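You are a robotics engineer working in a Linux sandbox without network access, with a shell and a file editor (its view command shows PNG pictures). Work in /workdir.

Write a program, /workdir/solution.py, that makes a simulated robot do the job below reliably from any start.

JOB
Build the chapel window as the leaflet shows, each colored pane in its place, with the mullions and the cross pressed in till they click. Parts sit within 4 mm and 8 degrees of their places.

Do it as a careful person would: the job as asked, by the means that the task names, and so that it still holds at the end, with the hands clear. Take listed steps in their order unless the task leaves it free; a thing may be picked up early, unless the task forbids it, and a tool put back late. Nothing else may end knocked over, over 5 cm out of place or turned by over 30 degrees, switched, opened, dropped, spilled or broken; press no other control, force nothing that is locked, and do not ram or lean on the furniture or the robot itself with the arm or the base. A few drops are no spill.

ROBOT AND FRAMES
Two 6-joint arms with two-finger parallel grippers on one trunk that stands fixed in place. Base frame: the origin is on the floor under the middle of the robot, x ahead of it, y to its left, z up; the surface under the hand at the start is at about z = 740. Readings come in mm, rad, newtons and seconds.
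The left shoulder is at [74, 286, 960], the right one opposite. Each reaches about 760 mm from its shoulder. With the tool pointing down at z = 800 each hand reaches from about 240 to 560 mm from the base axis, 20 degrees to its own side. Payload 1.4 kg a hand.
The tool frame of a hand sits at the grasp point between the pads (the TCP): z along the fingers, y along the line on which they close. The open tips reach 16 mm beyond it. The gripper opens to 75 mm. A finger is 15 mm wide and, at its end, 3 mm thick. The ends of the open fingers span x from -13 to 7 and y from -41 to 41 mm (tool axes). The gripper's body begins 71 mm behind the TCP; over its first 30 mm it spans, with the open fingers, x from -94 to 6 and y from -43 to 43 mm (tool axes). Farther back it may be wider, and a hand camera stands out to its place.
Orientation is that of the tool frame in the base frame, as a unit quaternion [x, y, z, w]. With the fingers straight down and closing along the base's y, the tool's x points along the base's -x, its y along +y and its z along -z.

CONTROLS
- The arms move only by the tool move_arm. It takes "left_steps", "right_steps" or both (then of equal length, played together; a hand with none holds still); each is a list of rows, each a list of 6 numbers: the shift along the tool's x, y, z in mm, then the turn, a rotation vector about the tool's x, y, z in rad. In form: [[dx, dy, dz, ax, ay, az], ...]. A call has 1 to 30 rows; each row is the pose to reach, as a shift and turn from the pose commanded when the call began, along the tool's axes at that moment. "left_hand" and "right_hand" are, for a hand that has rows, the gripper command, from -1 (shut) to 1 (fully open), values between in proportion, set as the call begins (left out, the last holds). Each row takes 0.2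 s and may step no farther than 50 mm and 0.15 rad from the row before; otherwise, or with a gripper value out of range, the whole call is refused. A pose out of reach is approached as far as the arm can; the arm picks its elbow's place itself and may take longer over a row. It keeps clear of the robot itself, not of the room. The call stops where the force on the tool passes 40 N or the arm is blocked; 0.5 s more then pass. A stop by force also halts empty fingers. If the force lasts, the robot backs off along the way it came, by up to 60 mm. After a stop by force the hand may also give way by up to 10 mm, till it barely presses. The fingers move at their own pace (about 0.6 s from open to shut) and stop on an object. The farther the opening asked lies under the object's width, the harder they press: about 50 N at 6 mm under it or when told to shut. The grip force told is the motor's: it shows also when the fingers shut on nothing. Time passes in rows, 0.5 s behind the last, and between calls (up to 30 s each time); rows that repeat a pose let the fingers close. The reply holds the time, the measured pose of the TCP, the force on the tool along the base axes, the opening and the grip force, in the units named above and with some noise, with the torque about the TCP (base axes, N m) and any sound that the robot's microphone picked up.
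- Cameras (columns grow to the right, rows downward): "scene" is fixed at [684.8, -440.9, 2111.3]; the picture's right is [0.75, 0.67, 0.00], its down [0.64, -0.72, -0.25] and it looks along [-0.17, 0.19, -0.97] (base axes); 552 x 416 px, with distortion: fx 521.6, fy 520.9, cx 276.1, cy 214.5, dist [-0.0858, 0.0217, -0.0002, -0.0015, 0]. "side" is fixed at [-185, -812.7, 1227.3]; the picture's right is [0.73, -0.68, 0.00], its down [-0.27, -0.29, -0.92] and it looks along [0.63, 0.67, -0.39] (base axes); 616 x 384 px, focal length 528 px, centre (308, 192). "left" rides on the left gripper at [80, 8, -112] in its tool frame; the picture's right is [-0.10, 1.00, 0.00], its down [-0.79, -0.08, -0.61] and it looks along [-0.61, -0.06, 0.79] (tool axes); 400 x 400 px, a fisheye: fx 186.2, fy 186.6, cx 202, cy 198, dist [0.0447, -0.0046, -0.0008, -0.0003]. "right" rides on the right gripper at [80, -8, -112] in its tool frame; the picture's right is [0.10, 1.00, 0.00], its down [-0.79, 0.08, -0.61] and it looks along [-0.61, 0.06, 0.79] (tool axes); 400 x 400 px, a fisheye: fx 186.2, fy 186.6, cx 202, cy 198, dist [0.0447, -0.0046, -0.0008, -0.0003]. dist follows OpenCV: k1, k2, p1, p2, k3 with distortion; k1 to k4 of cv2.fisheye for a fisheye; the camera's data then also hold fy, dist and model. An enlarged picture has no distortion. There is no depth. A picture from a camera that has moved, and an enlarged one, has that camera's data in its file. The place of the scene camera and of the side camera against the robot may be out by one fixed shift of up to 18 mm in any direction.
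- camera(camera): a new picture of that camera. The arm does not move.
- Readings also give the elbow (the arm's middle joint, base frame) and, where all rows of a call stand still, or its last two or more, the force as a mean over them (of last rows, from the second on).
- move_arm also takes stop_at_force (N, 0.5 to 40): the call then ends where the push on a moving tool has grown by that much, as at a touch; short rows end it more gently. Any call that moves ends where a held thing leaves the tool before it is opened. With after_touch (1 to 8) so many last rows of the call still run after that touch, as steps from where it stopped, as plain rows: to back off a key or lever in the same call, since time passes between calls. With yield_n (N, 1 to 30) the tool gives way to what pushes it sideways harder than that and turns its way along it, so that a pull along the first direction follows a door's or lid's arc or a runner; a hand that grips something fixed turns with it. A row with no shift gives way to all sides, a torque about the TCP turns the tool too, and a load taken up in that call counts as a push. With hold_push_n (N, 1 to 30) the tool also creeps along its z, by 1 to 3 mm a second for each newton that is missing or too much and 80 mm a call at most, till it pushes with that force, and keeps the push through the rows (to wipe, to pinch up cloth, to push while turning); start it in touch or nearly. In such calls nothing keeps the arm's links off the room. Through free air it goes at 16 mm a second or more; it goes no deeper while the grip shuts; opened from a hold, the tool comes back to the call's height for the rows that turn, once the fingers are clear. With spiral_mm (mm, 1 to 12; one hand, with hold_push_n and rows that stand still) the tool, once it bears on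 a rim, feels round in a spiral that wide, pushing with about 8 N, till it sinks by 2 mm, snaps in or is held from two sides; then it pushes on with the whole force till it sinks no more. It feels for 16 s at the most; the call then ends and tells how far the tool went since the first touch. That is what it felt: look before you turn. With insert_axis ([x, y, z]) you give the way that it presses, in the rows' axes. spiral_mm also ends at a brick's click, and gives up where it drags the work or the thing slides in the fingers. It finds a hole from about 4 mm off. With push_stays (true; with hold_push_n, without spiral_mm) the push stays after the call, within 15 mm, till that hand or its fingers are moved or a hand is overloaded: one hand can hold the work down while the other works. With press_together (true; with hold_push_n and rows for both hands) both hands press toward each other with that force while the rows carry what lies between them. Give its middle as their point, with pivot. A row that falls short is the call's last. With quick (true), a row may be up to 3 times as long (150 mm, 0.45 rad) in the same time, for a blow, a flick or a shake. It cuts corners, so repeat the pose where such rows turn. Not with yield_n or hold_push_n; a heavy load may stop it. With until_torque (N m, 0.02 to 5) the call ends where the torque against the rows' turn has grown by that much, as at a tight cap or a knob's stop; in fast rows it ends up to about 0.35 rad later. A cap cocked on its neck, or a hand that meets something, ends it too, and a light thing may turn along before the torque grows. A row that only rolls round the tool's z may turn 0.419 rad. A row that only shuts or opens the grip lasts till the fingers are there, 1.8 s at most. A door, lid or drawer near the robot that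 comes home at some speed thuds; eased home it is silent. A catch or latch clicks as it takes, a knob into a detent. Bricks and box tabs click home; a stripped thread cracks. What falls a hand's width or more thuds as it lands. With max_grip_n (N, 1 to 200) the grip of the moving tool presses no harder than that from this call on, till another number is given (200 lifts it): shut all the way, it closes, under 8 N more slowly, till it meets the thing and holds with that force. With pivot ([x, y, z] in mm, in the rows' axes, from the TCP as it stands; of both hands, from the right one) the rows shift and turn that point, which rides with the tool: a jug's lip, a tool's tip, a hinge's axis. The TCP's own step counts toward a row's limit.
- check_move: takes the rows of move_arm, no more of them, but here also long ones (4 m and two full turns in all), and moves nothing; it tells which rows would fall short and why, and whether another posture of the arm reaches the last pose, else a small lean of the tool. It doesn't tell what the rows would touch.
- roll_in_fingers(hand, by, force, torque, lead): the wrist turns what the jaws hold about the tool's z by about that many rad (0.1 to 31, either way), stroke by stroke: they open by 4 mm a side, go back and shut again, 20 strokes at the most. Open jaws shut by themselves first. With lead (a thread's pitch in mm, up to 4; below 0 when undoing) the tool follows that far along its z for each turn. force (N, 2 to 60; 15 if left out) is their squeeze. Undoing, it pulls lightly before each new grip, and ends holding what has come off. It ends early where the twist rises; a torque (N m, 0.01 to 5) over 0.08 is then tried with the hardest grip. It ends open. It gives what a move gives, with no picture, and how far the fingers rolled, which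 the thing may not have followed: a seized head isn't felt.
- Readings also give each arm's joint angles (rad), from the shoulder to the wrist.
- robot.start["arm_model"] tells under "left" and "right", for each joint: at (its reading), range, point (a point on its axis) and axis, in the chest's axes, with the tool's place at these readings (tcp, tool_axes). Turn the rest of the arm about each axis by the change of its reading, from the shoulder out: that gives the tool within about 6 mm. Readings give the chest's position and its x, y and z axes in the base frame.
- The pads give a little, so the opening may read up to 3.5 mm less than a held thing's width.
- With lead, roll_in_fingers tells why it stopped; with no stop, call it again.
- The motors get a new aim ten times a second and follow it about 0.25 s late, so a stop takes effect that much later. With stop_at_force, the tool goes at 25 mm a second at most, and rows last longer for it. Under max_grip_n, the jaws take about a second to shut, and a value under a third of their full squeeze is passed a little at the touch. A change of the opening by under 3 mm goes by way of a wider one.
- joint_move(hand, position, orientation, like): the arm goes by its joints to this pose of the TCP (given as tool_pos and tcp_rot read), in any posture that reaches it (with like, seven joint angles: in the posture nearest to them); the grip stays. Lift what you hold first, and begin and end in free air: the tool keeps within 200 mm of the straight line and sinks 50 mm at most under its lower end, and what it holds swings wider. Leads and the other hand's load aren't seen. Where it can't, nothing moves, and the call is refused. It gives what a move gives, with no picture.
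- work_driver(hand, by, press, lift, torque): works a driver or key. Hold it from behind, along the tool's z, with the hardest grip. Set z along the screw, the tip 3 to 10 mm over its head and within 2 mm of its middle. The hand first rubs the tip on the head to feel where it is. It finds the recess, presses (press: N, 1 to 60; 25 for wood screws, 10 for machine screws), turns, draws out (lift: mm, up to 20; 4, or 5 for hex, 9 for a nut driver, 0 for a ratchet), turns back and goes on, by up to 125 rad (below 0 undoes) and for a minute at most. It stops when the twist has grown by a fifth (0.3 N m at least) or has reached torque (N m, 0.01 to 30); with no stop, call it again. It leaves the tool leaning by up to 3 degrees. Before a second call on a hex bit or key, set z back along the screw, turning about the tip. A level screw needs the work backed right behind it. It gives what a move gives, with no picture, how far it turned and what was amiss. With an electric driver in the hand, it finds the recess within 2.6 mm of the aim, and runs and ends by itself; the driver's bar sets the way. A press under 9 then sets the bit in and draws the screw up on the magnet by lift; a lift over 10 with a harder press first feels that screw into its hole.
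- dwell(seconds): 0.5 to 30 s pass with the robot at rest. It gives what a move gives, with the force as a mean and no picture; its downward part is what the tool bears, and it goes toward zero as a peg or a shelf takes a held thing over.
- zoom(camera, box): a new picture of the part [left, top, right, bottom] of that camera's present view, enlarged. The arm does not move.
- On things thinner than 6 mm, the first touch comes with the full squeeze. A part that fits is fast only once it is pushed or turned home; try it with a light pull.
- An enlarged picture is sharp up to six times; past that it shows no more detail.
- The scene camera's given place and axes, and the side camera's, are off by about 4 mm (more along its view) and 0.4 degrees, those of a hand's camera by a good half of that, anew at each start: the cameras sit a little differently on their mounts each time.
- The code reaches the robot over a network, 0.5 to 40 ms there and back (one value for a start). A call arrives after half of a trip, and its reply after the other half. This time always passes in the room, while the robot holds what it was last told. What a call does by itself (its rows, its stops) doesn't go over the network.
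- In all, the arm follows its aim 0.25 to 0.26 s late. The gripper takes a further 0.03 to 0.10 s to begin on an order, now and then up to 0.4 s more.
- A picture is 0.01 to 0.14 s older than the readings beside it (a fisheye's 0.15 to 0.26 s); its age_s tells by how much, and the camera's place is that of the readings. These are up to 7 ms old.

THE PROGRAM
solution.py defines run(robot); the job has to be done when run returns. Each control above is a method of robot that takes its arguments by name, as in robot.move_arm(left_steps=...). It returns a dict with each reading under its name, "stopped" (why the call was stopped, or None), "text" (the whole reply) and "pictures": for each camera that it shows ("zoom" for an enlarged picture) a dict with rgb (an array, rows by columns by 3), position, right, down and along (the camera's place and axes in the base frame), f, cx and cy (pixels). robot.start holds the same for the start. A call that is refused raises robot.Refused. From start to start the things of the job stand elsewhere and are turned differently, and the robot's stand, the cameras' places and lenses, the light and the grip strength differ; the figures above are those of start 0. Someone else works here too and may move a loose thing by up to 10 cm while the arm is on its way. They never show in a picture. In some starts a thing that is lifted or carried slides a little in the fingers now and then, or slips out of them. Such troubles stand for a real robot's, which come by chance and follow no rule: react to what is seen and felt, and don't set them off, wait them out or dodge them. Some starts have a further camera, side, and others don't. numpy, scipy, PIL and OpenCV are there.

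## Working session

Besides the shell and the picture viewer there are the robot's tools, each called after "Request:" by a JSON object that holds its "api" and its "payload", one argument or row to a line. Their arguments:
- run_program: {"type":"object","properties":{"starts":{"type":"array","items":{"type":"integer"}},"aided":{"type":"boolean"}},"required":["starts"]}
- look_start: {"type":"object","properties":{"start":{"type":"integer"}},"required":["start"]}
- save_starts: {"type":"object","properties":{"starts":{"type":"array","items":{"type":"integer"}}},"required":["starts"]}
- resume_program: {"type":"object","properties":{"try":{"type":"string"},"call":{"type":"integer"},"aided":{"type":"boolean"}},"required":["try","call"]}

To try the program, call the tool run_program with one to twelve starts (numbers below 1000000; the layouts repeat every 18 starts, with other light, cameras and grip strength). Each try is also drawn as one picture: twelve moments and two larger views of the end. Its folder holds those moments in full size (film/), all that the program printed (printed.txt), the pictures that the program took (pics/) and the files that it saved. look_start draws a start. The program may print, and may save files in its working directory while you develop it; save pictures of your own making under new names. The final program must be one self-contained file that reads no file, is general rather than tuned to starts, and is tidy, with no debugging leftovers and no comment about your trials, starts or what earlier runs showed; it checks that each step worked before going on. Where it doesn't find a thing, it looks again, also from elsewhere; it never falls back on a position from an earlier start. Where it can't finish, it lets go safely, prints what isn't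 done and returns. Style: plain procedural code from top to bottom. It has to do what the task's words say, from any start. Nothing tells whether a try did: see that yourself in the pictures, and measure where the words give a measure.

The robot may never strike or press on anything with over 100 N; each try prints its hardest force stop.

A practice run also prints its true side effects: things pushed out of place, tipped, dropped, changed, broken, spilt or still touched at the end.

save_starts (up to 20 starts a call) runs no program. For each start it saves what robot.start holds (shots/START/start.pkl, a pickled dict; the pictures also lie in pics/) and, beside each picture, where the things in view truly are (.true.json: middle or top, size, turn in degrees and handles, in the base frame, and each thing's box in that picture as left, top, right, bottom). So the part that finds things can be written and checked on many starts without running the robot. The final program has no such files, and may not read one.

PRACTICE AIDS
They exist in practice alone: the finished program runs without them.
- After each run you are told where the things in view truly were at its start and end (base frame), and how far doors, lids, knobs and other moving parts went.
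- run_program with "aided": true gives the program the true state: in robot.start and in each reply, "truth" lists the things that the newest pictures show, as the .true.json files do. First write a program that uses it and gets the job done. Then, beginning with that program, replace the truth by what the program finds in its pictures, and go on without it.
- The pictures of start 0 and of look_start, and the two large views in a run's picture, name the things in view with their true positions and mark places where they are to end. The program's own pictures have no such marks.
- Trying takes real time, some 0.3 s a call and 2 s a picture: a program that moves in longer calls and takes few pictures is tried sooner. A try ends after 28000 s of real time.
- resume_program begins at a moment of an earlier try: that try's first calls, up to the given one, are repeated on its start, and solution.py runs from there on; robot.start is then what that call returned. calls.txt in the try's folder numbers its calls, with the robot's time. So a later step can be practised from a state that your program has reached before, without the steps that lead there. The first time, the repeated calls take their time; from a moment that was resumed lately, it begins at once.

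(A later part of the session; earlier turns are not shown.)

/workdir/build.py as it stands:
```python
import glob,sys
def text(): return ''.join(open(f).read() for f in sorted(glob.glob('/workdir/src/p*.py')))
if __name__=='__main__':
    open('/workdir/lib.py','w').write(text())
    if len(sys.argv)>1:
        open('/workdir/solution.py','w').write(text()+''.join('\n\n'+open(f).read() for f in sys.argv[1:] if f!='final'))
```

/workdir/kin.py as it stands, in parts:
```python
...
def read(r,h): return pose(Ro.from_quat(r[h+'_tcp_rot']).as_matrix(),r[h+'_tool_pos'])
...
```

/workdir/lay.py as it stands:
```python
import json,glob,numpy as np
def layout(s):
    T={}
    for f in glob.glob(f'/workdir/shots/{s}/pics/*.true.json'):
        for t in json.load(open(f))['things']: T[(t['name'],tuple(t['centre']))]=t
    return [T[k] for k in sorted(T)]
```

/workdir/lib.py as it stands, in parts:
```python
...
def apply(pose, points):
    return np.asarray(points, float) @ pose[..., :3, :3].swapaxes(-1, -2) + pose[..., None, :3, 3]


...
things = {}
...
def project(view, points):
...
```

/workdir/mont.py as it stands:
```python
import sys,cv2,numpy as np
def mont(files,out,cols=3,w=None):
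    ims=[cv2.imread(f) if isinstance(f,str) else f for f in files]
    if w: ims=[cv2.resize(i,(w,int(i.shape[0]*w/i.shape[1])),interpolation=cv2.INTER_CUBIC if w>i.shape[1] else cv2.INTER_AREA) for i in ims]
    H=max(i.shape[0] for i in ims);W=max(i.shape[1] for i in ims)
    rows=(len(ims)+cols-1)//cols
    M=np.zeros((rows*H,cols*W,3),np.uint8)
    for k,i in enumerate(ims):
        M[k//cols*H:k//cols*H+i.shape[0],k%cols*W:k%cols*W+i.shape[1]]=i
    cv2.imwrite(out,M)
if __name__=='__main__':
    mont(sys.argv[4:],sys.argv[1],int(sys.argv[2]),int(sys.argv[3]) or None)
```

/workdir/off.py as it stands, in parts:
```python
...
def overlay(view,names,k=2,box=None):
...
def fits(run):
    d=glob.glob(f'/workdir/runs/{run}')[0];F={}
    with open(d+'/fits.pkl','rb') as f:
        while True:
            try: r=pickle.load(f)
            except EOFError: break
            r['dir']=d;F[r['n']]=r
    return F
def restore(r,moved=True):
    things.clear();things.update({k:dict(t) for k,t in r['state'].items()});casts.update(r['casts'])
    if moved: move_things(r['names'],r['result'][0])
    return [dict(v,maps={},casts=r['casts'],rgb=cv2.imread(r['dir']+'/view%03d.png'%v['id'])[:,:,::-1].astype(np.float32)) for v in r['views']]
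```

```bash
cd /workdir && cat hooks.py && cat lg.sh && ./lg.sh 033_start59 550 625 200
```

```text
# ---- development hooks
import pickle,time,sys,os
np.set_printoptions(precision=2,suppress=True,linewidth=220)
DEV=SimpleNamespace(pics=[],n=0,t0=time.time(),calls=0,last=None,truth={},log=open('dev.txt','w'),keep=True)
def say(*a):
    DEV.log.write('[%d %.0fs] '%(DEV.calls,time.time()-DEV.t0)+' '.join(str(x) for x in a)+'\n');DEV.log.flush()
def state(): return {k:dict(v) for k,v in things.items()}
def overlay(view,names,k=2):
    im=cv2.resize(view['rgb'].astype(np.uint8)[:,:,::-1],None,fx=k,fy=k,interpolation=cv2.INTER_CUBIC)
    e=visible_edges(view,names,900)
    if len(e['at']):
        u=project(view,e['at']);o,c=edge_offsets(view,e,u,2)
        for p,oo,cc,cr,sc in zip(u,o,c,e['crease'],e['scale']):
            good=cc>.3 and abs(oo)<.4+2*np.hypot(.3,.15*sc)
            cv2.circle(im,tuple(int(round(((x+.5)*k-.5)*8)) for x in p),7,((255,255,0) if good else (255,0,255)) if cr else ((0,255,0) if good else (0,0,255)),-1,cv2.LINE_AA,3)
    return im
_fit=fit
def fit(names,views,centre,spread,search=True):
    st=state();r=_fit(names,views,centre,spread,search);DEV.n+=1
    tw=step_between(shift(*centre),r[0]@shift(*centre))
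    say('  fit#%d'%DEV.n,names[0],len(views),'found %.2f'%r[1],'move',tw[:3].round(1),(tw[3:]/DEG).round(1))
    vs=[]
    for v in views:
        if 'id' not in v:
            v['id']=len(DEV.pics);DEV.pics.append(1);cv2.imwrite('view%03d.png'%v['id'],v['rgb'].astype(np.uint8)[:,:,::-1])
        vs.append({k:x for k,x in v.items() if k not in('rgb','maps')})
    with open('fits.pkl','ab') as f: pickle.dump(dict(n=DEV.n,names=names,views=vs,centre=centre,spread=spread,state=st,casts=dict(casts),result=r),f)
    return r
class Spy:
    def __init__(s,robot): s.r=robot;s.start=robot.start;s.Refused=robot.Refused
    def __getattr__(s,k):
        def f(**a):
            DEV.calls+=1;r=getattr(s.r,k)(**a)
            for t in r.get('truth') or []: DEV.truth.setdefault(t['name'],[]).append(t)
            if k=='camera': DEV.seen=r.get('truth')
            if r.get('heard') or r.get('stopped'): say('   !!',k,r.get('heard'),r.get('stopped'))
            for key in r:
                if 'out of reach' in key: say('   !!',key,r[key])
            DEV.last=r;return r
        return f
def checkpoint():
    A={h:{a:b for a,b in vars(x).items() if a!='robot'} for h,x in arms.items()}
    pickle.dump((state(),vars(belief),A,dict(casts),DEV.calls,[p.part for p in STEPS]),open('ck%04d.pkl'%DEV.calls,'wb'))
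def resume(robot,path):
    st,b,A,c,DEV.calls,parts=pickle.load(open(path,'rb'));things.update(st);vars(belief).update(b);casts.update(c)
    for h in A: arms[h]=SimpleNamespace(robot=robot,**A[h])
    for p,n in zip(STEPS,parts): p.part=n
_settle=settle;_drive=drive
def settle(arm,goal,tip,*a,**k):
    DEV.goal=(goal,tip);DEV.trail=[]
    try: return _settle(arm,goal,tip,*a,**k)
    finally: DEV.goal=None;say('    settle',a[:2],' '.join(DEV.trail))
def drive(arm,*a,**k):
    _drive(arm,*a,**k)
    if getattr(DEV,'goal',None):
        g,t=DEV.goal;d=apply(arm.tool,[t])[0]-apply(g,[t])[0]
        DEV.trail.append('(%.1f %.1f %.1f|%.1f)'%(*d,length(step_between(g,arm.tool)[3:])/DEG))
def tell(robot,cam='scene',keys=('mull','gable')):
    r=robot.camera(camera=cam)
    return ' | '.join('%s %s z%.0f-%.0f y%.0f t%d'%(t['name'][-12:],np.round(t['centre']).astype(int).tolist(),*t['foot_top_z'],t['yaw'],t['tilt']) for t in r.get('truth') or [] if any(k in t['name'] for k in keys))
def wrap(name,before=None,after=None):
    f=globals()[name]
    def g(*a,**k):
        if before: before(*a,**k)
        r=f(*a,**k)
        if after: after(r,*a,**k)
        return r
    globals()[name]=g
def where(arm):
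    if not arm.held or not getattr(DEV,'place',None): return ''
    d=inverse(place_pose(DEV.place,DEV.place.entry))@things[arm.held]['pose']
    return '%s tilt %.1f F%s'%(d[:3,3].round(1),np.arccos(min(1,abs(d[2,2])))/DEG,arm.force)
def snapshot(tag):
    for cam in ('scene','left','right'):
        p=DEV.robot.r.camera(camera=cam)['pictures'][cam];DEV.calls+=1;cv2.imwrite('tr_%s_%s.png'%(tag,cam),p['rgb'][:,:,::-1])
wrap('take_step',lambda *a:checkpoint())
wrap('grab',lambda m:say('=====',m.name,things[m.name]['shape'],'->',m.place.on or m.place.pose[:2,3].round(),m.arm.hand,m.grip[1],'tilt %.0f'%(np.arccos(-m.grasp[2,2])/DEG),'cost %.2f'%m.cost),
     lambda r,m:say('closed',m.arm.opening,step_between(m.grasp,inverse(m.arm.grip))[:3]))
wrap('put',lambda arm,p:setattr(DEV,'place',p),lambda r,arm,p:(setattr(DEV,'place',None),say('PUT',p.part,'latched',belief.latched)))
wrap('leave',lambda arm,p:setattr(DEV,'place',p),lambda r,arm,p:(setattr(DEV,'place',None),say('PUT table latched',belief.latched)))
wrap('dip',lambda arm,*a:say('over',where(arm)),lambda r,arm,*a:say('dip',a[2],where(arm)))
wrap('let_go',lambda arm,*a:say('let go',where(arm)))
wrap('press_home',None,lambda r,arm,c:say('pressed',where(arm),arm.force,belief.latched,'of',c))
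wrap('is_seated',None,lambda r,arm,n:say('seated',n,r))
wrap('confirm',None,lambda r,b:say('confirm',b,r,things[b]['pose'][:3,3].round(),'%.0f'%(heading(things[b]['pose'])/DEG)))
_sight=sight
def sight(arm,base,views,*a,**k):
    o=arm.offset.copy();T=arm.tool;P=things[base]['pose'];r=_sight(arm,base,views,*a,**k)
    with open('sights.pkl','ab') as f: pickle.dump(dict(call=DEV.calls,hand=arm.hand,base=base,ok=r,n=len(views),held=arm.held,aim=arm.aim,read=arm.read,before=o,after=arm.offset,P0=P,P1=things[base]['pose'],sag=arm.sag,truth=getattr(DEV,'seen',None),fit=DEV.n,eye=views[0]['pose'],part=dict(things[arm.held]) if arm.held else None),f)
    if r and len(views)>1: say('   look',(inverse(things[base]['pose'])@arm.tool-inverse(P)@T)[:3,3].round(1),where(arm))
    return r
wrap('loosest_mullion',None,lambda r:say('loosest',r.part,[(p.part[-1],(top_of(p.part)-apply(place_pose(p),[(0,0,149)])[0]).round(1)) for p in MULLION_STEPS if p.part],tell(DEV.robot,keys=('mull',))))
wrap('locate',None,lambda r,n,p,s:say('locate',n,p.round(),r,middle_of(n).round(),things[n]['pose'][2,:3]))
def _trouble(t):
    say('TROUBLE',t,'| missing',t.missing,[(a.held,a.opening) for a in arms.values()]);snapshot('%04d'%DEV.calls)
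    say('   truth',tell(DEV.robot,keys=('pane','mull','gable','light','plinth','cross')))
wrap('recover',_trouble)
_run=run;_wake=wake;FROM=None
def wake(robot):
    if FROM: resume(robot,'/workdir/runs/%s/ck%04d.pkl'%FROM)
    else: _wake(robot)
def run(robot):
    import traceback
    DEV.robot=Spy(robot)
    try: _run(DEV.robot)
    except BaseException: say(traceback.format_exc())
    say('END latched',belief.latched,'filled',sum(bool(p.part) for p in STEPS),'t',DEV.last.get('t'))
    pickle.dump({'state':state(),'truth':{k:v[-6:] for k,v in DEV.truth.items()}},open('end.pkl','wb'))
#!/bin/bash
# lg.sh run [from_call to_call] : short log
f=runs/$1/dev.txt
if [ -z "$2" ]; then grep -E "=====|PUT|TROUBLE|!!|END|Error|seated.*False|confirm.*False" $f | sed -E 's/ move_arm//; s/ None$//; s/; the commanded pose is now the measured one//' | cut -c1-130
else awk -v a=$2 -v b=$3 '{n=substr($1,2)+0; if(n>=a&&n<=b)print}' $f | grep -v "   truth" | cut -c1-${4:-170}; fi
[550 1554s]     settle (0.7, 0.012) (-0.4 0.4 0.2|0.2)
[552 1557s]   fit#270 gable 2 found 0.89 move [ 0.  0. -0.] [ 0. -0.  0.]
[552 1557s]   fit#271 gable 2 found 0.89 move [0. 0. 0.] [-0. -0. -0.]
[552 1558s]   fit#272 plinth 2 found 0.94 move [0.4 0.2 0.1] [-0.  -0.1  0.1]
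[552 1558s]    look [-0.2  0.3 -0.1] [-0.2  0.2  6.2] tilt 0.2 F[ 0.5 -0.5 -1.2]
[552 1558s]     settle (0.7, 0.012) 
[552 1558s] over [-0.2  0.2  6.2] tilt 0.2 F[ 0.5 -0.5 -1.2]
[553 1561s] dip 0.0 [0.2 1.  1.2] tilt 0.9 F[-0.4  0.3 -2.1]
[553 1561s] let go [0.2 1.  1.2] tilt 0.9 F[-0.4  0.3 -2.1]
[556 1567s]   fit#273 plinth 1 found 0.93 move [-0.9 -0.   0.1] [ 0.   0.1 -0. ]
[557 1569s]   fit#274 gable 2 found 0.94 move [-1.   1.2  1.5] [0.1 0.5 0.2]
[557 1569s]   fit#275 gable 2 found 0.94 move [-1.1  1.3  1.5] [0.2 0.4 0.2]
[557 1569s] seated gable True
[557 1569s] PUT gable latched 4
[557 1569s] ===== cross cross -> gable left 10 tilt 40 cost 0.31
[559 1575s]   fit#276 holder 1 found 0.93 move [-1.7  0.5 -2.5] [ 0.2  0.4 -0.3]
[559 1575s] TROUBLE the cross stands the other way | missing None [(None, 23.9), (None, 65.4)]
[563 1581s] ===== cross cross -> gable left 10 tilt 32 cost 1.32
[566 1591s]   fit#277 holder 1 found 0.96 move [-7.  -5.1 -1.8] [-0.5  0.7 -0.1]
[566 1592s]   fit#278 cross 1 found 0.82 move [-0.1  0.5  0. ] [-0.4 -0.4 -0.7]
[568 1596s]     settle (2.0, 0.03) (-1.9 -0.5 -0.9|0.6) (0.1 0.1 -0.2|0.4)
[570 1599s]   fit#279 holder 1 found 0.99 move [-0.  -0.9  0.3] [ 0.1 -0.1 -0. ]
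[571 1601s]     settle (0.8, 0.015) (-0.3 0.2 -0.2|0.5)
[572 1603s] closed 9.3 [ 0.38  0.   -0.08]
[574 1610s]   fit#280 cross 1 found 0.77 move [-0.1  0.3  0.5] [ 0.3 -0.3  0. ]
[574 1610s]   fit#281 cross 1 found 0.89 move [-0.3 -1.2 -3.3] [-0.5 -0.5  0.3]
[577 1621s]   fit#282 cross 2 found 0.98 move [ 0.4 -0.5 -0.3] [-0.3 -0.4  0.5]
[577 1623s]   fit#283 plinth 2 found 0.95 move [10.2 -1.3  6.7] [-0.5 -0.9  0.6]
[577 1623s]    look [ 2.8  4.4 -6.6] [ 3.7  3.5 17.5] tilt 0.7 F[ 2.2 -0.4  0.1]
[577 1623s]   fit#284 gable 2 found 0.89 move [ 0.  -0.   0.2] [-0. -0.  0.]
[583 1640s]     settle (0.7, 0.012) (-1.1 0.1 0.0|0.2) (-0.8 -0.2 -2.2|0.4) (0.8 0.1 -0.3|0.4) (0.7 -0.4 0.1|0.3) (-0.3 -0.4 -0.1|0.2)
[585 1643s]   fit#285 cross 2 found 0.95 move [ 0.2  0.  -0.1] [-0.4  0.1  0.4]
[585 1643s]   fit#286 cross 2 found 0.95 move [ 0.1  0.1 -0.1] [-0.5  0.   0.4]
[585 1643s]   fit#287 plinth 2 found 0.94 move [0.2 0.8 0.2] [ 0.  -0.1 -0. ]
[585 1643s]    look [-0.5  0.4 -0.2] [-0.7  1.2  5.6] tilt 0.2 F[ 5.  -3.1  3. ]
[585 1644s]   fit#288 gable 2 found 0.96 move [-0.1 -0.1  0.2] [-0.2 -0.  -0. ]
[589 1655s]     settle (0.7, 0.012) (0.2 0.9 0.5|0.6) (0.1 0.9 0.3|0.5) (-0.4 -0.2 -2.0|0.4) (-0.1 -0.3 -0.2|0.3)
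[591 1657s]   fit#289 cross 2 found 0.94 move [-0.   0.1  0. ] [-0.2 -0.   0.1]
[591 1658s]   fit#290 cross 2 found 0.93 move [-0.1  0.1  0. ] [-0.2 -0.1  0.1]
[591 1658s]   fit#291 plinth 2 found 0.93 move [0.3 0.1 0. ] [ 0. -0. -0.]
[591 1658s]    look [ 0.1  0.1 -0.1] [0.1 0.5 5.7] tilt 0.2 F[ 5.1 -2.4  2.1]
[591 1658s]   fit#292 gable 2 found 0.93 move [-0.  -0.   0.1] [-0.1 -0.  -0. ]
[591 1658s]     settle (0.7, 0.012) 
[591 1658s] over [0.  0.5 5.7] tilt 0.2 F[ 5.1 -2.4  2.1]
[592 1663s] dip 0.8 [ 0.5  0.8 -7.4] tilt 1.7 F[-1.6  0.4 -0.5]
[592 1663s] let go [ 0.5  0.8 -7.4] tilt 1.7 F[-1.6  0.4 -0.5]
[593 1665s]    !! move_arm thud None
[595 1669s]   fit#293 plinth 1 found 0.85 move [-0.4  0.3 -0.5] [ 0.   0.1 -0. ]
[596 1671s]   fit#294 cross 2 found 0.01 move [-0.2 -0.6  0.8] [ 0.9 -0.3  0.7]
[596 1671s]   fit#295 cross 2 found 0.00 move [ 0.  -0.1  1.9] [ 1.1 -0.9  0.9]
[598 1676s]   fit#296 plinth 1 found 0.78 move [ 0.8 -0.8 -0.9] [ 0.1 -0.  -0.1]
[599 1677s]   fit#297 cross 2 found 0.00 move [-0.2 -0.3  0.1] [ 0.2 -0.1  0. ]
[599 1677s]   fit#298 cross 2 found 0.01 move [-0.4 -0.3 -4.6] [ 0.7 -0.7 -0. ]
[601 1683s]   fit#299 plinth 1 found 0.75 move [-0.4  2.5 -0.5] [0.2 0.1 0.2]
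[602 1685s]   fit#300 cross 2 found 0.00 move [-0.2  0.2 -0.4] [-0.2 -0.2  0. ]
[602 1686s]   fit#301 cross 2 found 0.00 move [-0.1 -0.1 -3.2] [-0.6 -0.6  0.2]
[605 1695s]   fit#302 plinth 1 found 0.74 move [ 1.6 -1.9  1.5] [-0.3 -0.1 -0. ]
[606 1697s]   fit#303 cross 2 found 0.00 move [0.5 0.1 0.3] [-0.1  0.7  0.1]
[606 1697s]   fit#304 cross 2 found 0.00 move [0.2 0.2 0.5] [-0.1  1.1  0.2]
[606 1697s] seated cross False
[606 1697s] TROUBLE cross does not sit in its place | missing cross [(None, 19.2), (None, 65.4)]
[612 1706s]   fit#305 plinth 1 found 0.95 move [ 1.1  0.5 -0.1] [ 0.1 -0.1 -0. ]
[612 1706s]   fit#306 cross 1 found 0.00 move [-1.4 -2.9  0.2] [-0.  -0.  -0.2]
[612 1706s]   fit#307 cross 1 found 0.00 move [-0.7 -1.9 -1. ] [-0.  -0.   1.6]
[612 1706s]   fit#308 cross 1 found 0.00 move [1.1 0.8 1.1] [ 0.   0.  -0.9]
[612 1706s]   fit#309 cross 1 found 0.00 move [-0.8 -1.5 -0.2] [-0.   0.   1.7]
[612 1706s]   fit#310 cross 1 found 0.00 move [ 0.7  0.5 -0.2] [-0.   0.   0.7]
[612 1706s]   fit#311 cross 1 found 0.00 move [ 0.4  1.1 -0.2] [-0.   0.   0.6]
[612 1707s]   fit#312 cross 1 found 0.00 move [-1.1  0.1 -1.9] [-0.   0.   0.7]
[612 1707s]   fit#313 cross 1 found 0.00 move [ 0.3  2.2 -1.2] [ 0.  -0.  -0.6]
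[612 1707s]   fit#314 cross 1 found 0.00 move [-1.5  0.3 -2.2] [ 0.   0.  -0.4]
[612 1707s]   fit#315 cross 1 found 0.00 move [-1.7 -3.4  1.6] [-0.   0.  -1.9]
[612 1707s]   fit#316 cross 1 found 0.00 move [ 0.9 -0.   0.6] [-0.  -0.   0.9]
[612 1707s]   fit#317 cross 1 found 0.00 move [ 2.1 -2.1  1.4] [-0.  -0.  -0.7]
[612 1707s]   fit#318 cross 1 found 0.00 move [-3.5  0.5  0.5] [-0.   0.  -1.2]
[612 1707s]   fit#319 cross 1 found 0.00 move [1.3 1.9 0.6] [-0.  0.  1.]
[612 1708s]   fit#320 cross 1 found 0.00 move [2.3 1.  1.9] [ 0.  -0.   0.8]
[612 1708s]   fit#321 cross 1 found 0.00 move [ 1.1  1.5 -0.1] [0. 0. 1.]
[612 1708s]   fit#322 cross 1 found 0.00 move [-0.9  0.2 -1.6] [-1.2  0.3  0.1]
[612 1708s]   fit#323 cross 1 found 0.00 move [1.8 1.5 0.9] [-0.9  1.1 -0.8]
[612 1708s]   fit#324 cross 1 found 0.00 move [-0.   0.2  0.9] [-0.7  1.8 -0.3]
[612 1708s]   fit#325 cross 1 found 0.00 move [ 0.3 -0.1 -0.3] [-1.3  1.6  4. ]
[612 1709s]   fit#326 cross 1 found 0.00 move [ 0.5 -0.8  0. ] [-1.4 -0.1 -0.2]
[612 1709s]   fit#327 cross 1 found 0.00 move [ 0.   0.9 -0.6] [-0.2 -0.   0.3]
[612 1709s]   fit#328 cross 1 found 0.00 move [-0.6 -2.1  1.4] [ 1.  -2.3 -1.4]
[612 1709s]   fit#329 cross 1 found 0.00 move [ 0.9 -0.2  1. ] [-2.8  1.1 -1.6]
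[612 1709s]   fit#330 cross 1 found 0.00 move [1.3 0.6 0.3] [-1.1 -1.9  0.9]
[612 1709s]   fit#331 cross 1 found 0.00 move [-0.8 -1.1  2.2] [-0.6  1.7  0.1]
[612 1709s]   fit#332 cross 1 found 0.00 move [-2.1 -0.3 -3.6] [-3.3  2.4  0.9]
[612 1709s]   fit#333 cross 1 found 0.00 move [ 2.8 -1.8  4.2] [ 0.8 -1.7 -0.9]
[612 1709s]   fit#334 cross 1 found 0.00 move [0.7 0.3 0.1] [ 2.9 -1.3 -1. ]
[612 1709s]   fit#335 cross 1 found 0.00 move [-0.4  1.3 -1.7] [ 1.4 -1.5  0.4]
[612 1710s]   fit#336 cross 1 found 0.00 move [1.  1.1 1.1] [-2.7 -1.8 -0.8]
[612 1710s]   fit#337 cross 1 found 0.00 move [-1.6 -0.6  0.7] [ 1.8  1.4 -2.2]
[616 1722s]   fit#338 plinth 1 found 0.87 move [  5.6 -19.7   8.8] [ 0.1  0.  -1.9]
[619 1731s]   fit#339 pane rack 1 found 1.00 move [-2.9 -1.5 -2.6] [-0.5  0.6  0.2]
[620 1734s]   fit#340 cross 1 found 0.81 move [-2.5  0.4  1.9] [-0.  -0.2  2.4]
[620 1734s]   fit#341 cross 1 found 0.80 move [-1.2  0.4  0.7] [-0.  -0.2  2.3]
[620 1734s]   fit#342 cross 1 found 0.79 move [3.  0.6 0.6] [-0.1 -0.1  8.1]
[620 1734s]   fit#343 cross 1 found 0.80 move [2.8 0.7 0.6] [-0.1 -0.1  8.7]
[620 1734s]   fit#344 cross 1 found 0.21 move [-0.6  1.  -0.4] [-0.1  0.1 -4.3]
[620 1734s]   fit#345 cross 1 found 0.31 move [-0.5  1.  -2.1] [ 0.5  0.6 -8.8]
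[620 1735s]   fit#346 cross 1 found 0.21 move [-0.3  1.1 -0.5] [0.1 0.1 0.2]
[620 1735s]   fit#347 cross 1 found 0.08 move [-0.5  0.1 -4.5] [0.  0.  1.5]
[620 1735s]   fit#348 cross 1 found 0.04 move [ -1.6   0.6 -12.3] [ 0.   0.  -0.2]
[620 1735s]   fit#349 cross 1 found 0.07 move [-1.7  3.4 -8.1] [-0.   0.   4.6]
[620 1735s]   fit#350 cross 1 found 0.06 move [-0.4  1.1  0.4] [0.  0.  0.7]
[620 1735s]   fit#351 cross 1 found 0.07 move [-0.8  2.4 -0.6] [-0.   0.   2.2]
[620 1736s]   fit#352 cross 1 found 0.27 move [-1.4  4.   2.6] [ 0.3 -0.3 -7.3]
[620 1736s]   fit#353 cross 1 found 0.28 move [-0.8  3.9  1.9] [ 0.2 -0.3 -6.6]
[620 1736s]   fit#354 cross 1 found 0.27 move [-1.3  3.7  2.4] [ 0.3 -0.3 -6.5]
[620 1736s]   fit#355 cross 1 found 0.26 move [-1.3  4.   2.1] [ 0.3 -0.3 -6.8]
[620 1736s]   fit#356 cross 1 found 0.10 move [ 0.1 -0.3 -0.8] [0.  0.  0.1]
[620 1737s]   fit#357 cross 1 found 0.51 move [-3.   0.8 -1. ] [ 0.2 -0.1 -7.7]
[620 1737s]   fit#358 cross 1 found 0.06 move [0.1 1.5 1.2] [-0.   0.   2.7]
[620 1737s]   fit#359 cross 1 found 0.13 move [-0.   0.7  1.1] [ 0.1 -0.1 -1. ]
[620 1737s]   fit#360 cross 1 found 0.13 move [-0.4  0.4 -0.9] [-0.   0.1  0.2]
[620 1737s]   fit#361 cross 1 found 0.12 move [-0.2  0.8  0.9] [-0.  -0.  -1.3]
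[620 1737s]   fit#362 cross 1 found 0.19 move [-1.2 -1.6  0.8] [-0.1  0.2 -3.9]
[620 1737s]   fit#363 cross 1 found 0.20 move [-0.7 -1.5  0.1] [-0.2 -0.  -6.5]
[620 1738s]   fit#364 cross 1 found 0.22 move [ 0.8 -4.1 -4.4] [ 0.2  0.4 -3.2]
[620 1738s]   fit#365 cross 1 found 0.14 move [ 0.8 -1.   3.5] [-0.1  0.   1.1]
[620 1738s]   fit#366 cross 1 found 0.15 move [ -0.6  -0.9 -13.3] [-0.1 -0.   2.7]
[620 1738s]   fit#367 cross 1 found 0.47 move [-1.6 -2.6 -0.9] [ 0.1 -0.1  1. ]
[622 1744s]   fit#368 cross 2 found 0.85 move [-0.  -0.1 -0.5] [-0.  -0.2 -0.1]
[622 1744s]   fit#369 cross 2 found 0.54 move [-0.   0.1 -0.4] [-0.4  0.1 -0.4]
[622 1744s]   fit#370 cross 2 found 0.41 move [ 0.5 -1.  -1.3] [-0.2 -0.9  0.1]
[622 1745s]   fit#371 cross 2 found 0.41 move [ 0.6 -1.  -1.5] [-0.1 -1.   0.3]
[625 1752s]   fit#372 cross 2 found 0.71 move [-1.2  1.  -0. ] [ 0.  -0.1  0.1]
[625 1752s]    look [1.4 0.1 0.4] 
[625 1752s] locate cross [ 623. -179.  755.] True [ 632. -167.  745.] [ 0.  1. -0.]
```

```bash
cd /workdir && for r in "55 1135 1178" "69 955 990" "54 568 602" "53 742 775" "65 632 672" "52 582 661"; do set -- $r; echo "--- $1"; ./lg.sh 033_start$1 $2 $3 200 | grep -v "fit#" | grep -v " look " | cut -c1-170; done
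```

```text
--- 55
[1135 3509s]     settle (0.7, 0.012) 
[1135 3509s] over [-0.4 -0.7  4.6] tilt 0.2 F[2.9 0.6 0.8]
[1136 3514s] dip 0.8 [-0.5 -1.5 -1.4] tilt 0.5 F[0.1 1.4 1.8]
[1136 3514s] over [-0.5 -1.5 -1.4] tilt 0.5 F[0.1 1.4 1.8]
[1137 3519s] dip 2.0 [-0.4 -1.7 -1.8] tilt 0.6 F[-0.7  0.4  2.5]
[1140 3530s]     settle (0.7, 0.012) (0.1 -1.0 -2.0|0.4) (0.0 -0.1 -1.4|0.3)
[1142 3533s]     settle (0.7, 0.012) 
[1142 3533s] over [0.  0.7 4.5] tilt 0.1 F[1.  0.  0.3]
[1143 3540s]    !! move_arm pop, pop, pop, pop None
[1143 3540s] dip 0.8 [ 1.9  0.3 -1.4] tilt 0.3 F[-1.8 -1.1  1.9]
[1143 3540s] over [ 1.9  0.3 -1.4] tilt 0.3 F[-1.8 -1.1  1.9]
[1144 3546s] dip 2.0 [ 3.8 -0.6 -1.7] tilt 0.0 F[ 0.4 -1.5  3.7]
[1149 3559s]     settle (0.7, 0.012) (-0.8 -1.4 -4.5|0.9) (1.6 0.0 0.7|0.4) (-0.8 -0.6 -0.8|0.6) (0.4 -0.4 0.2|0.5)
[1152 3566s]     settle (0.7, 0.012) (-0.3 0.1 1.4|0.4)
[1156 3575s]     settle (0.7, 0.012) (0.8 1.1 1.5|0.8) (0.3 0.3 -0.8|0.6)
[1158 3578s]     settle (0.7, 0.012) 
[1158 3578s] over [1.9 0.  5.2] tilt 0.8 F[0.8 0.6 0.4]
[1159 3583s] dip 0.8 [ 1.9 -0.  -9.2] tilt 1.3 F[ 0.6  0.7 -1.1]
[1159 3583s] let go [ 1.9 -0.  -9.2] tilt 1.3 F[ 0.6  0.7 -1.1]
[1163 3590s] seated cross True
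[1169 3598s]     settle (1.0, 0.05) (-1.1 -0.7 -2.2|0.5) (1.1 -0.2 2.5|0.2) (1.8 0.9 3.3|0.5) (-0.3 -0.4 -0.7|0.5)
[1171 3604s]    !! move_arm snap None
[1173 3610s]    !! move_arm snap, snap, snap, snap None
[1174 3613s] pressed  [ 0.5 -0.2  2.6] 5 of 5
[1175 3615s] PUT cross latched 5
[1178 3624s] END latched 5 filled 17 t 2654.9
--- 69
[959 2781s]     settle (0.7, 0.012) (-1.0 -0.5 -1.5|0.4) (-1.4 -0.1 -1.1|0.4) (-1.0 -0.3 -0.8|0.5) (-1.0 -0.3 -0.7|0.5) (0.9 1.1 0.4|0.7) (0.7 -0.5 -0.1|0.6) (-0.3 0.3 -0
[961 2784s]     settle (0.7, 0.012) 
[961 2784s] over [-1.   0.   5.9] tilt 0.5 F[ 1.   0.7 -0.1]
[962 2792s]    !! move_arm pop, pop, pop, pop None
[962 2792s] dip 0.8 [ -0.5   0.5 -12. ] tilt 2.4 F[-2.4 -3.3 -1.4]
[962 2792s] let go [ -0.5   0.5 -12. ] tilt 2.4 F[-2.4 -3.3 -1.4]
[966 2802s] seated cross True
[969 2808s]     settle (1.0, 0.05) (0.3 -0.1 -0.8|0.5)
[971 2814s]    !! move_arm snap None
[974 2828s] pressed  [1.2 1.8 4.1] 1 of 5
[976 2835s]     settle (1.0, 0.05) (0.1 -0.4 -0.1|0.6)
[981 2855s] pressed  [-0.4 -2.5  1.3] 1 of 5
[983 2862s]     settle (1.0, 0.05) (-0.2 0.8 0.6|0.5)
[988 2881s] pressed  [-1.8 -2.9  1.1] 1 of 5
[989 2886s] PUT cross latched 1
--- 54
[572 1567s]     settle (0.7, 0.012) (1.1 -1.1 0.3|0.2) (1.2 -1.0 -0.2|0.2) (-0.5 2.1 -0.1|0.7) (-0.1 0.9 0.2|0.3) (-0.2 -1.0 0.3|0.2) (-0.1 0.1 0.1|0.2)
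[574 1572s]     settle (0.7, 0.012) 
[574 1572s] over [ 0.  -0.5  6.2] tilt 0.4 F[-0.1  0.3  0.2]
[575 1578s]    !! move_arm snap, pop, pop, pop, pop None
[575 1578s] dip 0.8 [ -1.2  -1.2 -11.5] tilt 2.5 F[-0.1 -0.7  0.2]
[575 1578s] let go [ -1.2  -1.2 -11.5] tilt 2.5 F[-0.1 -0.7  0.2]
[579 1586s] seated cross True
[583 1593s]     settle (1.0, 0.05) (0.9 0.6 -2.2|0.5) (0.4 0.3 1.6|0.4)
[588 1607s] pressed  [0.1 0.8 3.7] 1 of 5
[589 1611s]     settle (1.0, 0.05) 
[594 1627s] pressed  [-1.5 -1.2  1.2] 1 of 5
[595 1631s]     settle (1.0, 0.05) 
[600 1649s] pressed  [0.1 0.5 2.3] 1 of 5
[601 1653s] PUT cross latched 1
--- 53
[745 1999s]     settle (0.7, 0.012) (0.5 0.1 -3.0|0.3) (0.6 -0.3 -2.8|0.3) (0.9 -0.4 -2.1|0.2) (-2.3 0.2 -1.4|0.8) (-1.2 -0.8 -1.8|0.4) (1.4 1.1 3.0|0.5) (0.6 0.4 1.0|0.2
[747 2003s]     settle (0.7, 0.012) 
[747 2003s] over [0.  0.3 6.6] tilt 0.2 F[-1.   0.6 -0.5]
[748 2009s]    !! move_arm pop, pop, pop, pop None
[748 2009s] dip 0.8 [ -0.2   0.3 -11.5] tilt 2.2 F[-4.8  0.3 -2.1]
[748 2009s] let go [ -0.2   0.3 -11.5] tilt 2.2 F[-4.8  0.3 -2.1]
[752 2020s] seated cross True
[756 2028s]     settle (1.0, 0.05) (0.6 0.5 1.7|0.4) (-0.6 0.0 -0.6|0.3)
[758 2033s]    !! move_arm snap None
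[761 2046s] pressed  [-0.9  0.2  1.4] 1 of 5
[762 2051s]     settle (1.0, 0.05) 
[767 2070s] pressed  [-0.6 -0.1  2.9] 1 of 5
[768 2074s]     settle (1.0, 0.05) 
[773 2092s] pressed  [-1.2  0.9  2.2] 1 of 5
[774 2096s] PUT cross latched 1
--- 65
[632 1731s] dip 0.8 [-0.  -0.2 -1.9] tilt 0.8 F[-2.6  1.3 -0.3]
[632 1731s] over [-0.  -0.2 -1.9] tilt 0.8 F[-2.6  1.3 -0.3]
[633 1736s] dip 2.0 [-0.6  0.9 -2.6] tilt 0.9 F[-1.4  1.3  1.4]
[637 1747s]     settle (0.7, 0.012) (0.7 -1.2 0.4|0.2) (0.5 -0.7 -0.1|0.3) (-0.1 -0.6 -0.4|0.2)
[639 1750s]     settle (0.7, 0.012) 
[639 1750s] over [ 0.1 -0.6  5.7] tilt 0.2 F[ 1.9 -0.8  0.1]
[640 1755s]    !! move_arm pop, pop None
[640 1755s] dip 0.8 [-0.1 -0.1 -2.3] tilt 1.0 F[-2.   1.7 -0.4]
[640 1755s] over [-0.1 -0.1 -2.3] tilt 1.0 F[-2.   1.7 -0.4]
[641 1760s]    !! move_arm pop, pop None
[641 1760s] dip 2.0 [  0.3   0.8 -11.4] tilt 2.1 F[-0.2 -0.4  0.9]
[641 1760s] let go [  0.3   0.8 -11.4] tilt 2.1 F[-0.2 -0.4  0.9]
[645 1768s] seated cross True
[647 1771s]     settle (1.0, 0.05) 
[649 1777s]    !! move_arm snap None
[652 1787s] pressed  [ 0.7 -0.7  1.6] 1 of 5
[658 1799s]     settle (1.0, 0.05) (-0.5 -0.5 2.9|0.6) (-0.6 -0.6 1.7|0.2) (0.7 0.5 -2.7|0.8) (-0.0 -0.6 -1.6|0.2) (0.4 -0.2 -1.7|0.3)
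[663 1813s] pressed  [ 2.  -0.6  3.7] 1 of 5
[666 1818s]     settle (1.0, 0.05) (-2.9 1.6 -3.5|1.1) (-0.7 0.5 -0.5|0.5)
[671 1831s] pressed  [-1.2  0.6  1.6] 1 of 5
[672 1834s] PUT cross latched 1
--- 52
[585 1619s]     settle (0.7, 0.012) (-1.0 -0.1 -3.0|0.6) (-0.5 -0.5 -1.6|0.4) (-0.4 -0.5 -1.3|0.4) (-0.0 0.8 0.6|0.2) (-2.8 -0.8 -0.7|0.8) (-1.2 -0.2 -0.2|0.4) (0.3 -0.3 
[587 1623s]     settle (0.7, 0.012) 
[587 1623s] over [ 0.3 -0.1  7.4] tilt 0.3 F[0.4 0.7 1. ]
[588 1630s] dip 0.8 [-0.5 -1.2 -2.3] tilt 1.2 F[3.2 1.5 3.1]
[588 1630s] over [-0.5 -1.2 -2.3] tilt 1.2 F[3.2 1.5 3.1]
[589 1636s]    !! move_arm pop, pop, pop None
[589 1636s] dip 2.0 [-1.3 -1.3 -3.9] tilt 1.2 F[-5.6 -2.3 -1.3]
[593 1649s]     settle (0.7, 0.012) (1.3 0.0 -1.0|0.4) (0.8 0.2 1.1|0.5) (0.4 0.4 0.9|0.5)
[595 1652s]     settle (0.7, 0.012) 
[595 1652s] over [-0.4  0.4  7.1] tilt 0.4 F[-5.5 -2.8 -3.9]
[596 1657s] dip 0.8 [-1.   0.4 -3.6] tilt 1.2 F[-4.5 -1.  -1.8]
[596 1657s] over [-1.   0.4 -3.6] tilt 1.2 F[-4.5 -1.  -1.8]
[597 1662s]    !! move_arm pop, snap None
[597 1662s] dip 2.0 [ -1.    0.8 -12.8] tilt 2.2 F[2.3 1.4 1.2]
[597 1662s] let go [ -1.    0.8 -12.8] tilt 2.2 F[2.3 1.4 1.2]
[601 1672s] seated cross True
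[605 1678s]     settle (1.0, 0.05) (1.2 0.1 2.7|0.6) (0.3 -0.5 0.1|0.3)
[610 1692s] pressed  [0.6 0.3 3.1] 1 of 5
[619 1709s]     settle (1.0, 0.05) (-1.5 -0.2 -3.4|0.9) (1.2 -0.8 7.1|0.8) (1.3 0.1 2.8|0.3) (0.4 0.2 2.4|0.4) (0.8 1.4 -4.1|0.3) (0.9 -0.0 2.2|0.5) (1.0 -0.4 -0.4|0.1) (
[624 1724s] pressed  [1.5 0.5 3.3] 1 of 5
[625 1727s]     settle (1.0, 0.05) 
[630 1744s] pressed  [0.  0.  4.1] 1 of 5
[631 1747s] PUT cross latched 1
[640 1772s]     settle (1.0, 0.05) (1.5 -0.6 1.6|0.3) (-0.7 0.0 0.2|0.7)
[645 1785s] pressed  [-1.7  1.7  0.8] 1 of 5
[649 1792s]     settle (1.0, 0.05) (2.0 -0.2 1.4|0.5) (0.8 -0.5 1.0|0.6) (-0.2 -0.2 0.4|0.7)
[654 1805s] pressed  [-0.7  0.5  1.4] 1 of 5
[655 1808s]     settle (1.0, 0.05) 
[657 1812s]    !! move_arm snap, snap, snap, snap None
[657 1812s] pressed  [-1.2  1.9 -0.7] 5 of 5
[661 1822s] END latched 5 filled 17 t 1339.3
```

```bash
cd /workdir && cat vf.py && ls runs/033_start59/ | grep -v -E "^view|^ck" | head -50; ls runs/033_start59/film; python3 vf.py 033_start59 290:0 290:1 291:0 291:1
```

```text
# vf.py run n[:view] ... -> v/a.png
exec(open('off.py').read())
F=fits(sys.argv[1]);ims=[]
for a in sys.argv[2:]:
    plain=a.endswith('p');a=a.rstrip('p')
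    n,k=(a+':0').split(':')[:2];r=F[int(n)];v=restore(r)[int(k)]
    im=overlay(v,r['names'],2) if not plain else v['rgb'][:,:,::-1].astype(np.uint8)
    im=cv2.resize(im,(int(im.shape[1]*620/im.shape[0]),620),interpolation=cv2.INTER_AREA if not plain else cv2.INTER_CUBIC)
    cv2.putText(im,a,(5,20),0,.7,(0,255,255),2);ims.append(im)
mont(ims,'v/a.png',min(3,len(ims)) if len(ims)!=4 else 2)
calls.txt
dev.txt
end.pkl
film
film.png
fits.pkl
pics
printed.txt
sights.pkl
solution.py
tr_0559_left.png
tr_0559_right.png
tr_0559_scene.png
tr_0606_left.png
tr_0606_right.png
tr_0606_scene.png
tr_0626_left.png
tr_0626_right.png
tr_0626_scene.png
tr_0638_left.png
tr_0638_right.png
tr_0638_scene.png
tr_0650_left.png
tr_0650_right.png
tr_0650_scene.png
tr_0662_left.png
tr_0662_right.png
tr_0662_scene.png
tr_0674_left.png
tr_0674_right.png
tr_0674_scene.png
tr_0686_left.png
tr_0686_right.png
tr_0686_scene.png
tr_0698_left.png
tr_0698_right.png
tr_0698_scene.png
tr_0710_left.png
tr_0710_right.png
tr_0710_scene.png
00_0s.png
01_99s.png
02_293s.png
03_568s.png
04_1042s.png
05_1262s.png
06_1381s.png
07_1471s.png
08_1532s.png
09_1578s.png
10_1653s.png
11_1711s.png
```

View /workdir/v/a.png

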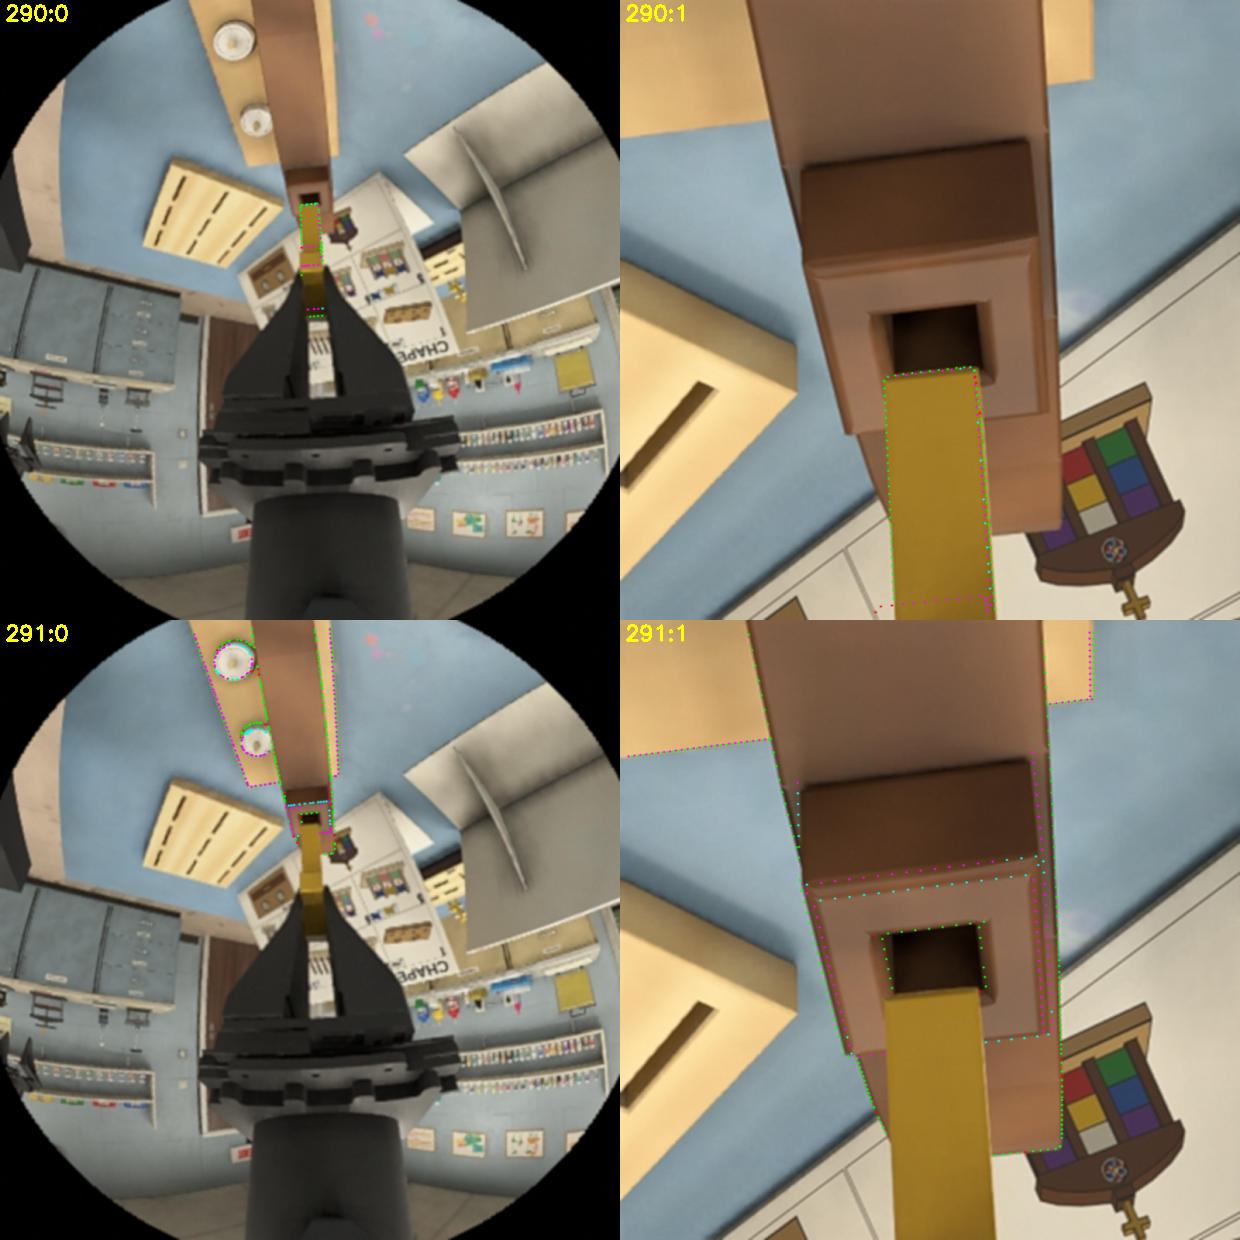

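```bash
cd /workdir && cat vz.py; cat off.py; cat > /tmp/z.py <<'E'
exec(open('off.py').read())
F=fits('033_start59');ims=[]
for n in (278,281,282,290):
    r=F[n];v=restore(r)[0]
    c=project(v,apply(things['cross']['pose'],[(0,0,35)]))[0]
    x,y=c.round().astype(int);h=50
    a=overlay(v,['cross'],6)[max(0,(y-h)*6):(y+h)*6,(x-30)*6:(x+30)*6]
    b=cv2.resize(v['rgb'][:,:,::-1].astype(np.uint8),None,fx=6,fy=6,interpolation=cv2.INTER_CUBIC)[max(0,(y-h)*6):(y+h)*6,(x-30)*6:(x+30)*6]
    ims+=[b,a]
mont(ims,'v/a.png',4)
E
python3 /tmp/z.py
```

```text
# vz.py run n:view[:x0,y0,x1,y1][p] ... crop + overlay of plinth group and fit names
exec(open('off.py').read())
F=fits(sys.argv[1]);ims=[]
for a in sys.argv[2:]:
    plain=a.endswith('p');parts=a.rstrip('p').split(':');r=F[int(parts[0])];v=restore(r)[int(parts[1])]
    k=4 if v['fisheye'] else 2
    im=overlay(v,r['names'],k) if not plain else cv2.resize(v['rgb'][:,:,::-1].astype(np.uint8),None,fx=k,fy=k,interpolation=cv2.INTER_CUBIC)
    if len(parts)>2:
        b=[int(float(x)*im.shape[0]) for x in parts[2].split(',')];im=im[b[1]:b[3],b[0]:b[2]]
    im=cv2.resize(im,(int(im.shape[1]*620/im.shape[0]),620),interpolation=cv2.INTER_CUBIC)
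    cv2.putText(im,a,(5,20),0,.6,(0,255,255),2);ims.append(im)
mont(ims,'v/a.png',min(3,len(ims)) if len(ims)!=4 else 2)
import os;os.environ["OPENBLAS_NUM_THREADS"]="1"
# offline helpers: exec after lib
import pickle,glob,time,sys
import build
exec(build.text())
import kin
from mont import mont
from lay import layout
np.set_printoptions(precision=3,suppress=True,linewidth=200)
def load(run): return pickle.load(open(glob.glob(f'/workdir/runs/{run}/log.pkl')[0],'rb'))
def startof(s): return pickle.load(open(f'/workdir/shots/{s}/start.pkl','rb'))
def tp(t): return shift(*t['centre'][:2],t['foot_top_z'][0])@turn(Z,t['yaw']*DEG)
def world(s):
    things.clear();L=layout(s);g=lambda n:[t for t in L if n in t['name']]
    things['plinth']={'shape':'plinth','pose':tp(g('plinth')[0])}
    things['gable']={'shape':'gable','pose':tp(g('gable')[0])}
    for i,t in enumerate(g('light')): things[f'light{i}']={'shape':'light','pose':tp(t)}
    for i,t in enumerate(g('pane')): things[f'pane{i}']={'shape':t['name'],'pose':tp(t)}
    things['pane rack']={'shape':'pane rack','pose':tp(g('white')[0])@shift(z=-6)}
    m=sorted(g('mull'),key=lambda t:-t['centre'][1]);a,b=np.array(m[0]['centre']),np.array(m[2]['centre'])
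    R=on_table(*(a+(b-a)*.75)[:2],np.arctan2(*(b-a)[1::-1]))
    things['mullion rack']={'shape':'mullion rack','pose':R}
    for i,(x,y) in enumerate(RACK_SOCKETS): things[f'mullion{i}']={'shape':'mullion','pose':R@shift(x,y,6)}
    for c,p in startof(s)['pictures'].items(): learn_cast(make_view(c,p))
def hand(p):
    for k in [k for k in things if k.startswith(('finger','palm'))]: del things[k]
    if p['cam'] in SIDE:
        T=kin.read(p['r'],p['cam']);o=p['r'][p['cam']+'_opening']/2
        things['finger+']={'shape':'finger+','pose':T@shift(y=o)};things['finger-']={'shape':'finger-','pose':T@shift(y=-o)};things['palm']={'shape':'palm','pose':T}
def overlay(view,names,k=2,box=None):
    im=cv2.resize(view['rgb'].astype(np.uint8)[:,:,::-1],None,fx=k,fy=k,interpolation=cv2.INTER_CUBIC)
    e=visible_edges(view,names,900)
    if len(e['at']):
        u=project(view,e['at']);o,c=edge_offsets(view,e,u,2)
        for p,oo,cc,cr,sc in zip(u,o,c,e['crease'],e['scale']):
            good=cc>.3 and abs(oo)<.4+2*np.hypot(.3,.15*sc)
            cv2.circle(im,tuple(int(round(((x+.5)*k-.5)*8)) for x in p),7,((255,255,0) if good else (255,0,255)) if cr else ((0,255,0) if good else (0,0,255)),-1,cv2.LINE_AA,3)
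    if box is not None: im=im[int(max(0,box[1])*k):int(box[3]*k),int(max(0,box[0])*k):int(box[2]*k)]
    return im
def dims(kind,make,par,groups,iters=4,free=None,verbose=True,extra=True):
    """groups: list of (state dict of things, names, views, spread). refines par (dict) and the poses."""
    keys=[k for k in par if free is None or k in free];bias=np.zeros(3)
    for it in range(iters):
        SHAPES[kind]=make(**par);base=SHAPES[kind]['edges']['at'];SHAPES[kind]['edges']['index']=np.arange(len(base))
        for s in SHAPES.values():
            if s is not SHAPES[kind]: s['edges']['index']=-np.ones(len(s['edges']['at']),int)
        dP=[]
        for k in keys:
            E0=SHAPES[kind]['edges'];E1=make(**{**par,k:par[k]+2e-3})['edges']
            key=lambda E:np.c_[E['at'],(E['first']+E['second'])*.3]
            from scipy.spatial import cKDTree
            dd,ii=cKDTree(key(E1)).query(key(E0));dP.append((E1['at'][ii]-base)/2e-3*(dd<.02)[:,None])
        dP=np.stack(dP,-1);n=len(keys)+3;H=np.eye(n)*0.3;g=np.zeros(n);F=[];R=[]
        if not extra: H[-3:,-3:]+=np.eye(3)*1e9
        for st,names,views,spread in groups:
            things.clear();things.update(st);casts.update(views[0].get('casts',{}))
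            c=things[names[0]]['pose'][:3,3]
            D,f,_=fit(names,views,c,spread,False);move_things(names,D);F.append(f)
            A=[];b=[]
            for v in views:
              for nm in names:
                e=visible_edges(v,[nm])
                if len(e['at'])<3: continue
                u,J=pixel_slopes(v,e['at'],c);o,cl=edge_offsets(v,e,u,4 if it<iters-2 else 2)
                Jn=np.einsum('ni,nia->na',e['normal'],J)
                Jp=np.einsum('na,ab,nbk->nk',Jn[:,:3],things[nm]['pose'][:3,:3],dP[e['index']])*(e['index']>=0)[:,None]
                con=(sample(v['rgb'],(u+2*e['normal'])[None])-sample(v['rgb'],(u-2*e['normal'])[None]))[0].mean(-1)
                Jx=np.c_[e['normal'],np.tanh(con/40)]
                noise=np.hypot(.3,.1*e['scale']);r=o-Jx@bias
                w=np.sqrt(cl*np.where(e['crease'],.3,1)*min(1,60/len(u))/noise**2/(1+(r/((4 if it<iters-2 else 2)*noise))**2)**2)
                A.append(np.c_[Jp,Jx,Jn@spread]*w[:,None]);b.append(r*w);R+=list(r[cl>.5])
            if not A: continue
            A=np.vstack(A);b=np.concatenate(b);M=A.T@A;y=A.T@b
            K=M[:n,n:]@np.linalg.inv(M[n:,n:]+np.eye(spread.shape[1]))
            H+=M[:n,:n]-K@M[n:,:n];g+=y[:n]-K@y[n:]
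        d=np.linalg.solve(H,g);sd=np.sqrt(np.diag(np.linalg.inv(H)))
        for k,x in zip(keys,d): par[k]+=x
        bias+=d[-3:]
        if verbose: print('found %.2f mad %.2f'%(np.mean(F),np.median(np.abs(R))),' '.join('%s=%.2f(%.2f)'%(k,par[k],s) for k,s in zip(keys,sd)),'bias',bias)
    SHAPES[kind]=make(**par)
    for s in SHAPES.values(): s['edges'].pop('index',None)
    return par
def state(): return {k:dict(v) for k,v in things.items()}
def cast_from(P):
    for cam in {p['cam'] for p in P}:
        C=[]
        for p in [p for p in P if p['cam']==cam and (p.get('model'))][:5]:
            learn_cast(make_view(cam,p));C.append(casts[cam])
        C=[c for c in C if c.any()]
        if C: casts[cam]=np.median(C,0)
WIDE=np.diag([8,8,8,.05,.05,.05])
def aligned(run,s,names,select=lambda p:True):
    """groups of pictures with the world moved onto them"""
    P=load(run)['pics'];world(s);cast_from(P);W=state();G=[]
    for i,p in enumerate(P):
        if p['cam'] not in SIDE: continue
        v=make_view(p['cam'],p);v['casts']=dict(casts);v['p']=p;v['i']=i
        if not p.get('model'):
            if G and G[-1][2][0]['i']+len(G[-1][2])==i: G[-1][2].append(v)
            continue
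        if not select(p): continue
        things.clear();things.update({k:dict(t) for k,t in W.items()});hand(p);T=kin.read(p['r'],p['cam'])
        D,f,S=fit(names,[v],T[:3,3]-T[:3,2]*100,WIDE);move_things(list(W),D);v['found']=f
        if f>.45: G.append((state(),names,[v],WIDE))
    return G
def fits(run):
    d=glob.glob(f'/workdir/runs/{run}')[0];F={}
    with open(d+'/fits.pkl','rb') as f:
        while True:
            try: r=pickle.load(f)
            except EOFError: break
            r['dir']=d;F[r['n']]=r
    return F
def restore(r,moved=True):
    things.clear();things.update({k:dict(t) for k,t in r['state'].items()});casts.update(r['casts'])
    if moved: move_things(r['names'],r['result'][0])
    return [dict(v,maps={},casts=r['casts'],rgb=cv2.imread(r['dir']+'/view%03d.png'%v['id'])[:,:,::-1].astype(np.float32)) for v in r['views']]
```

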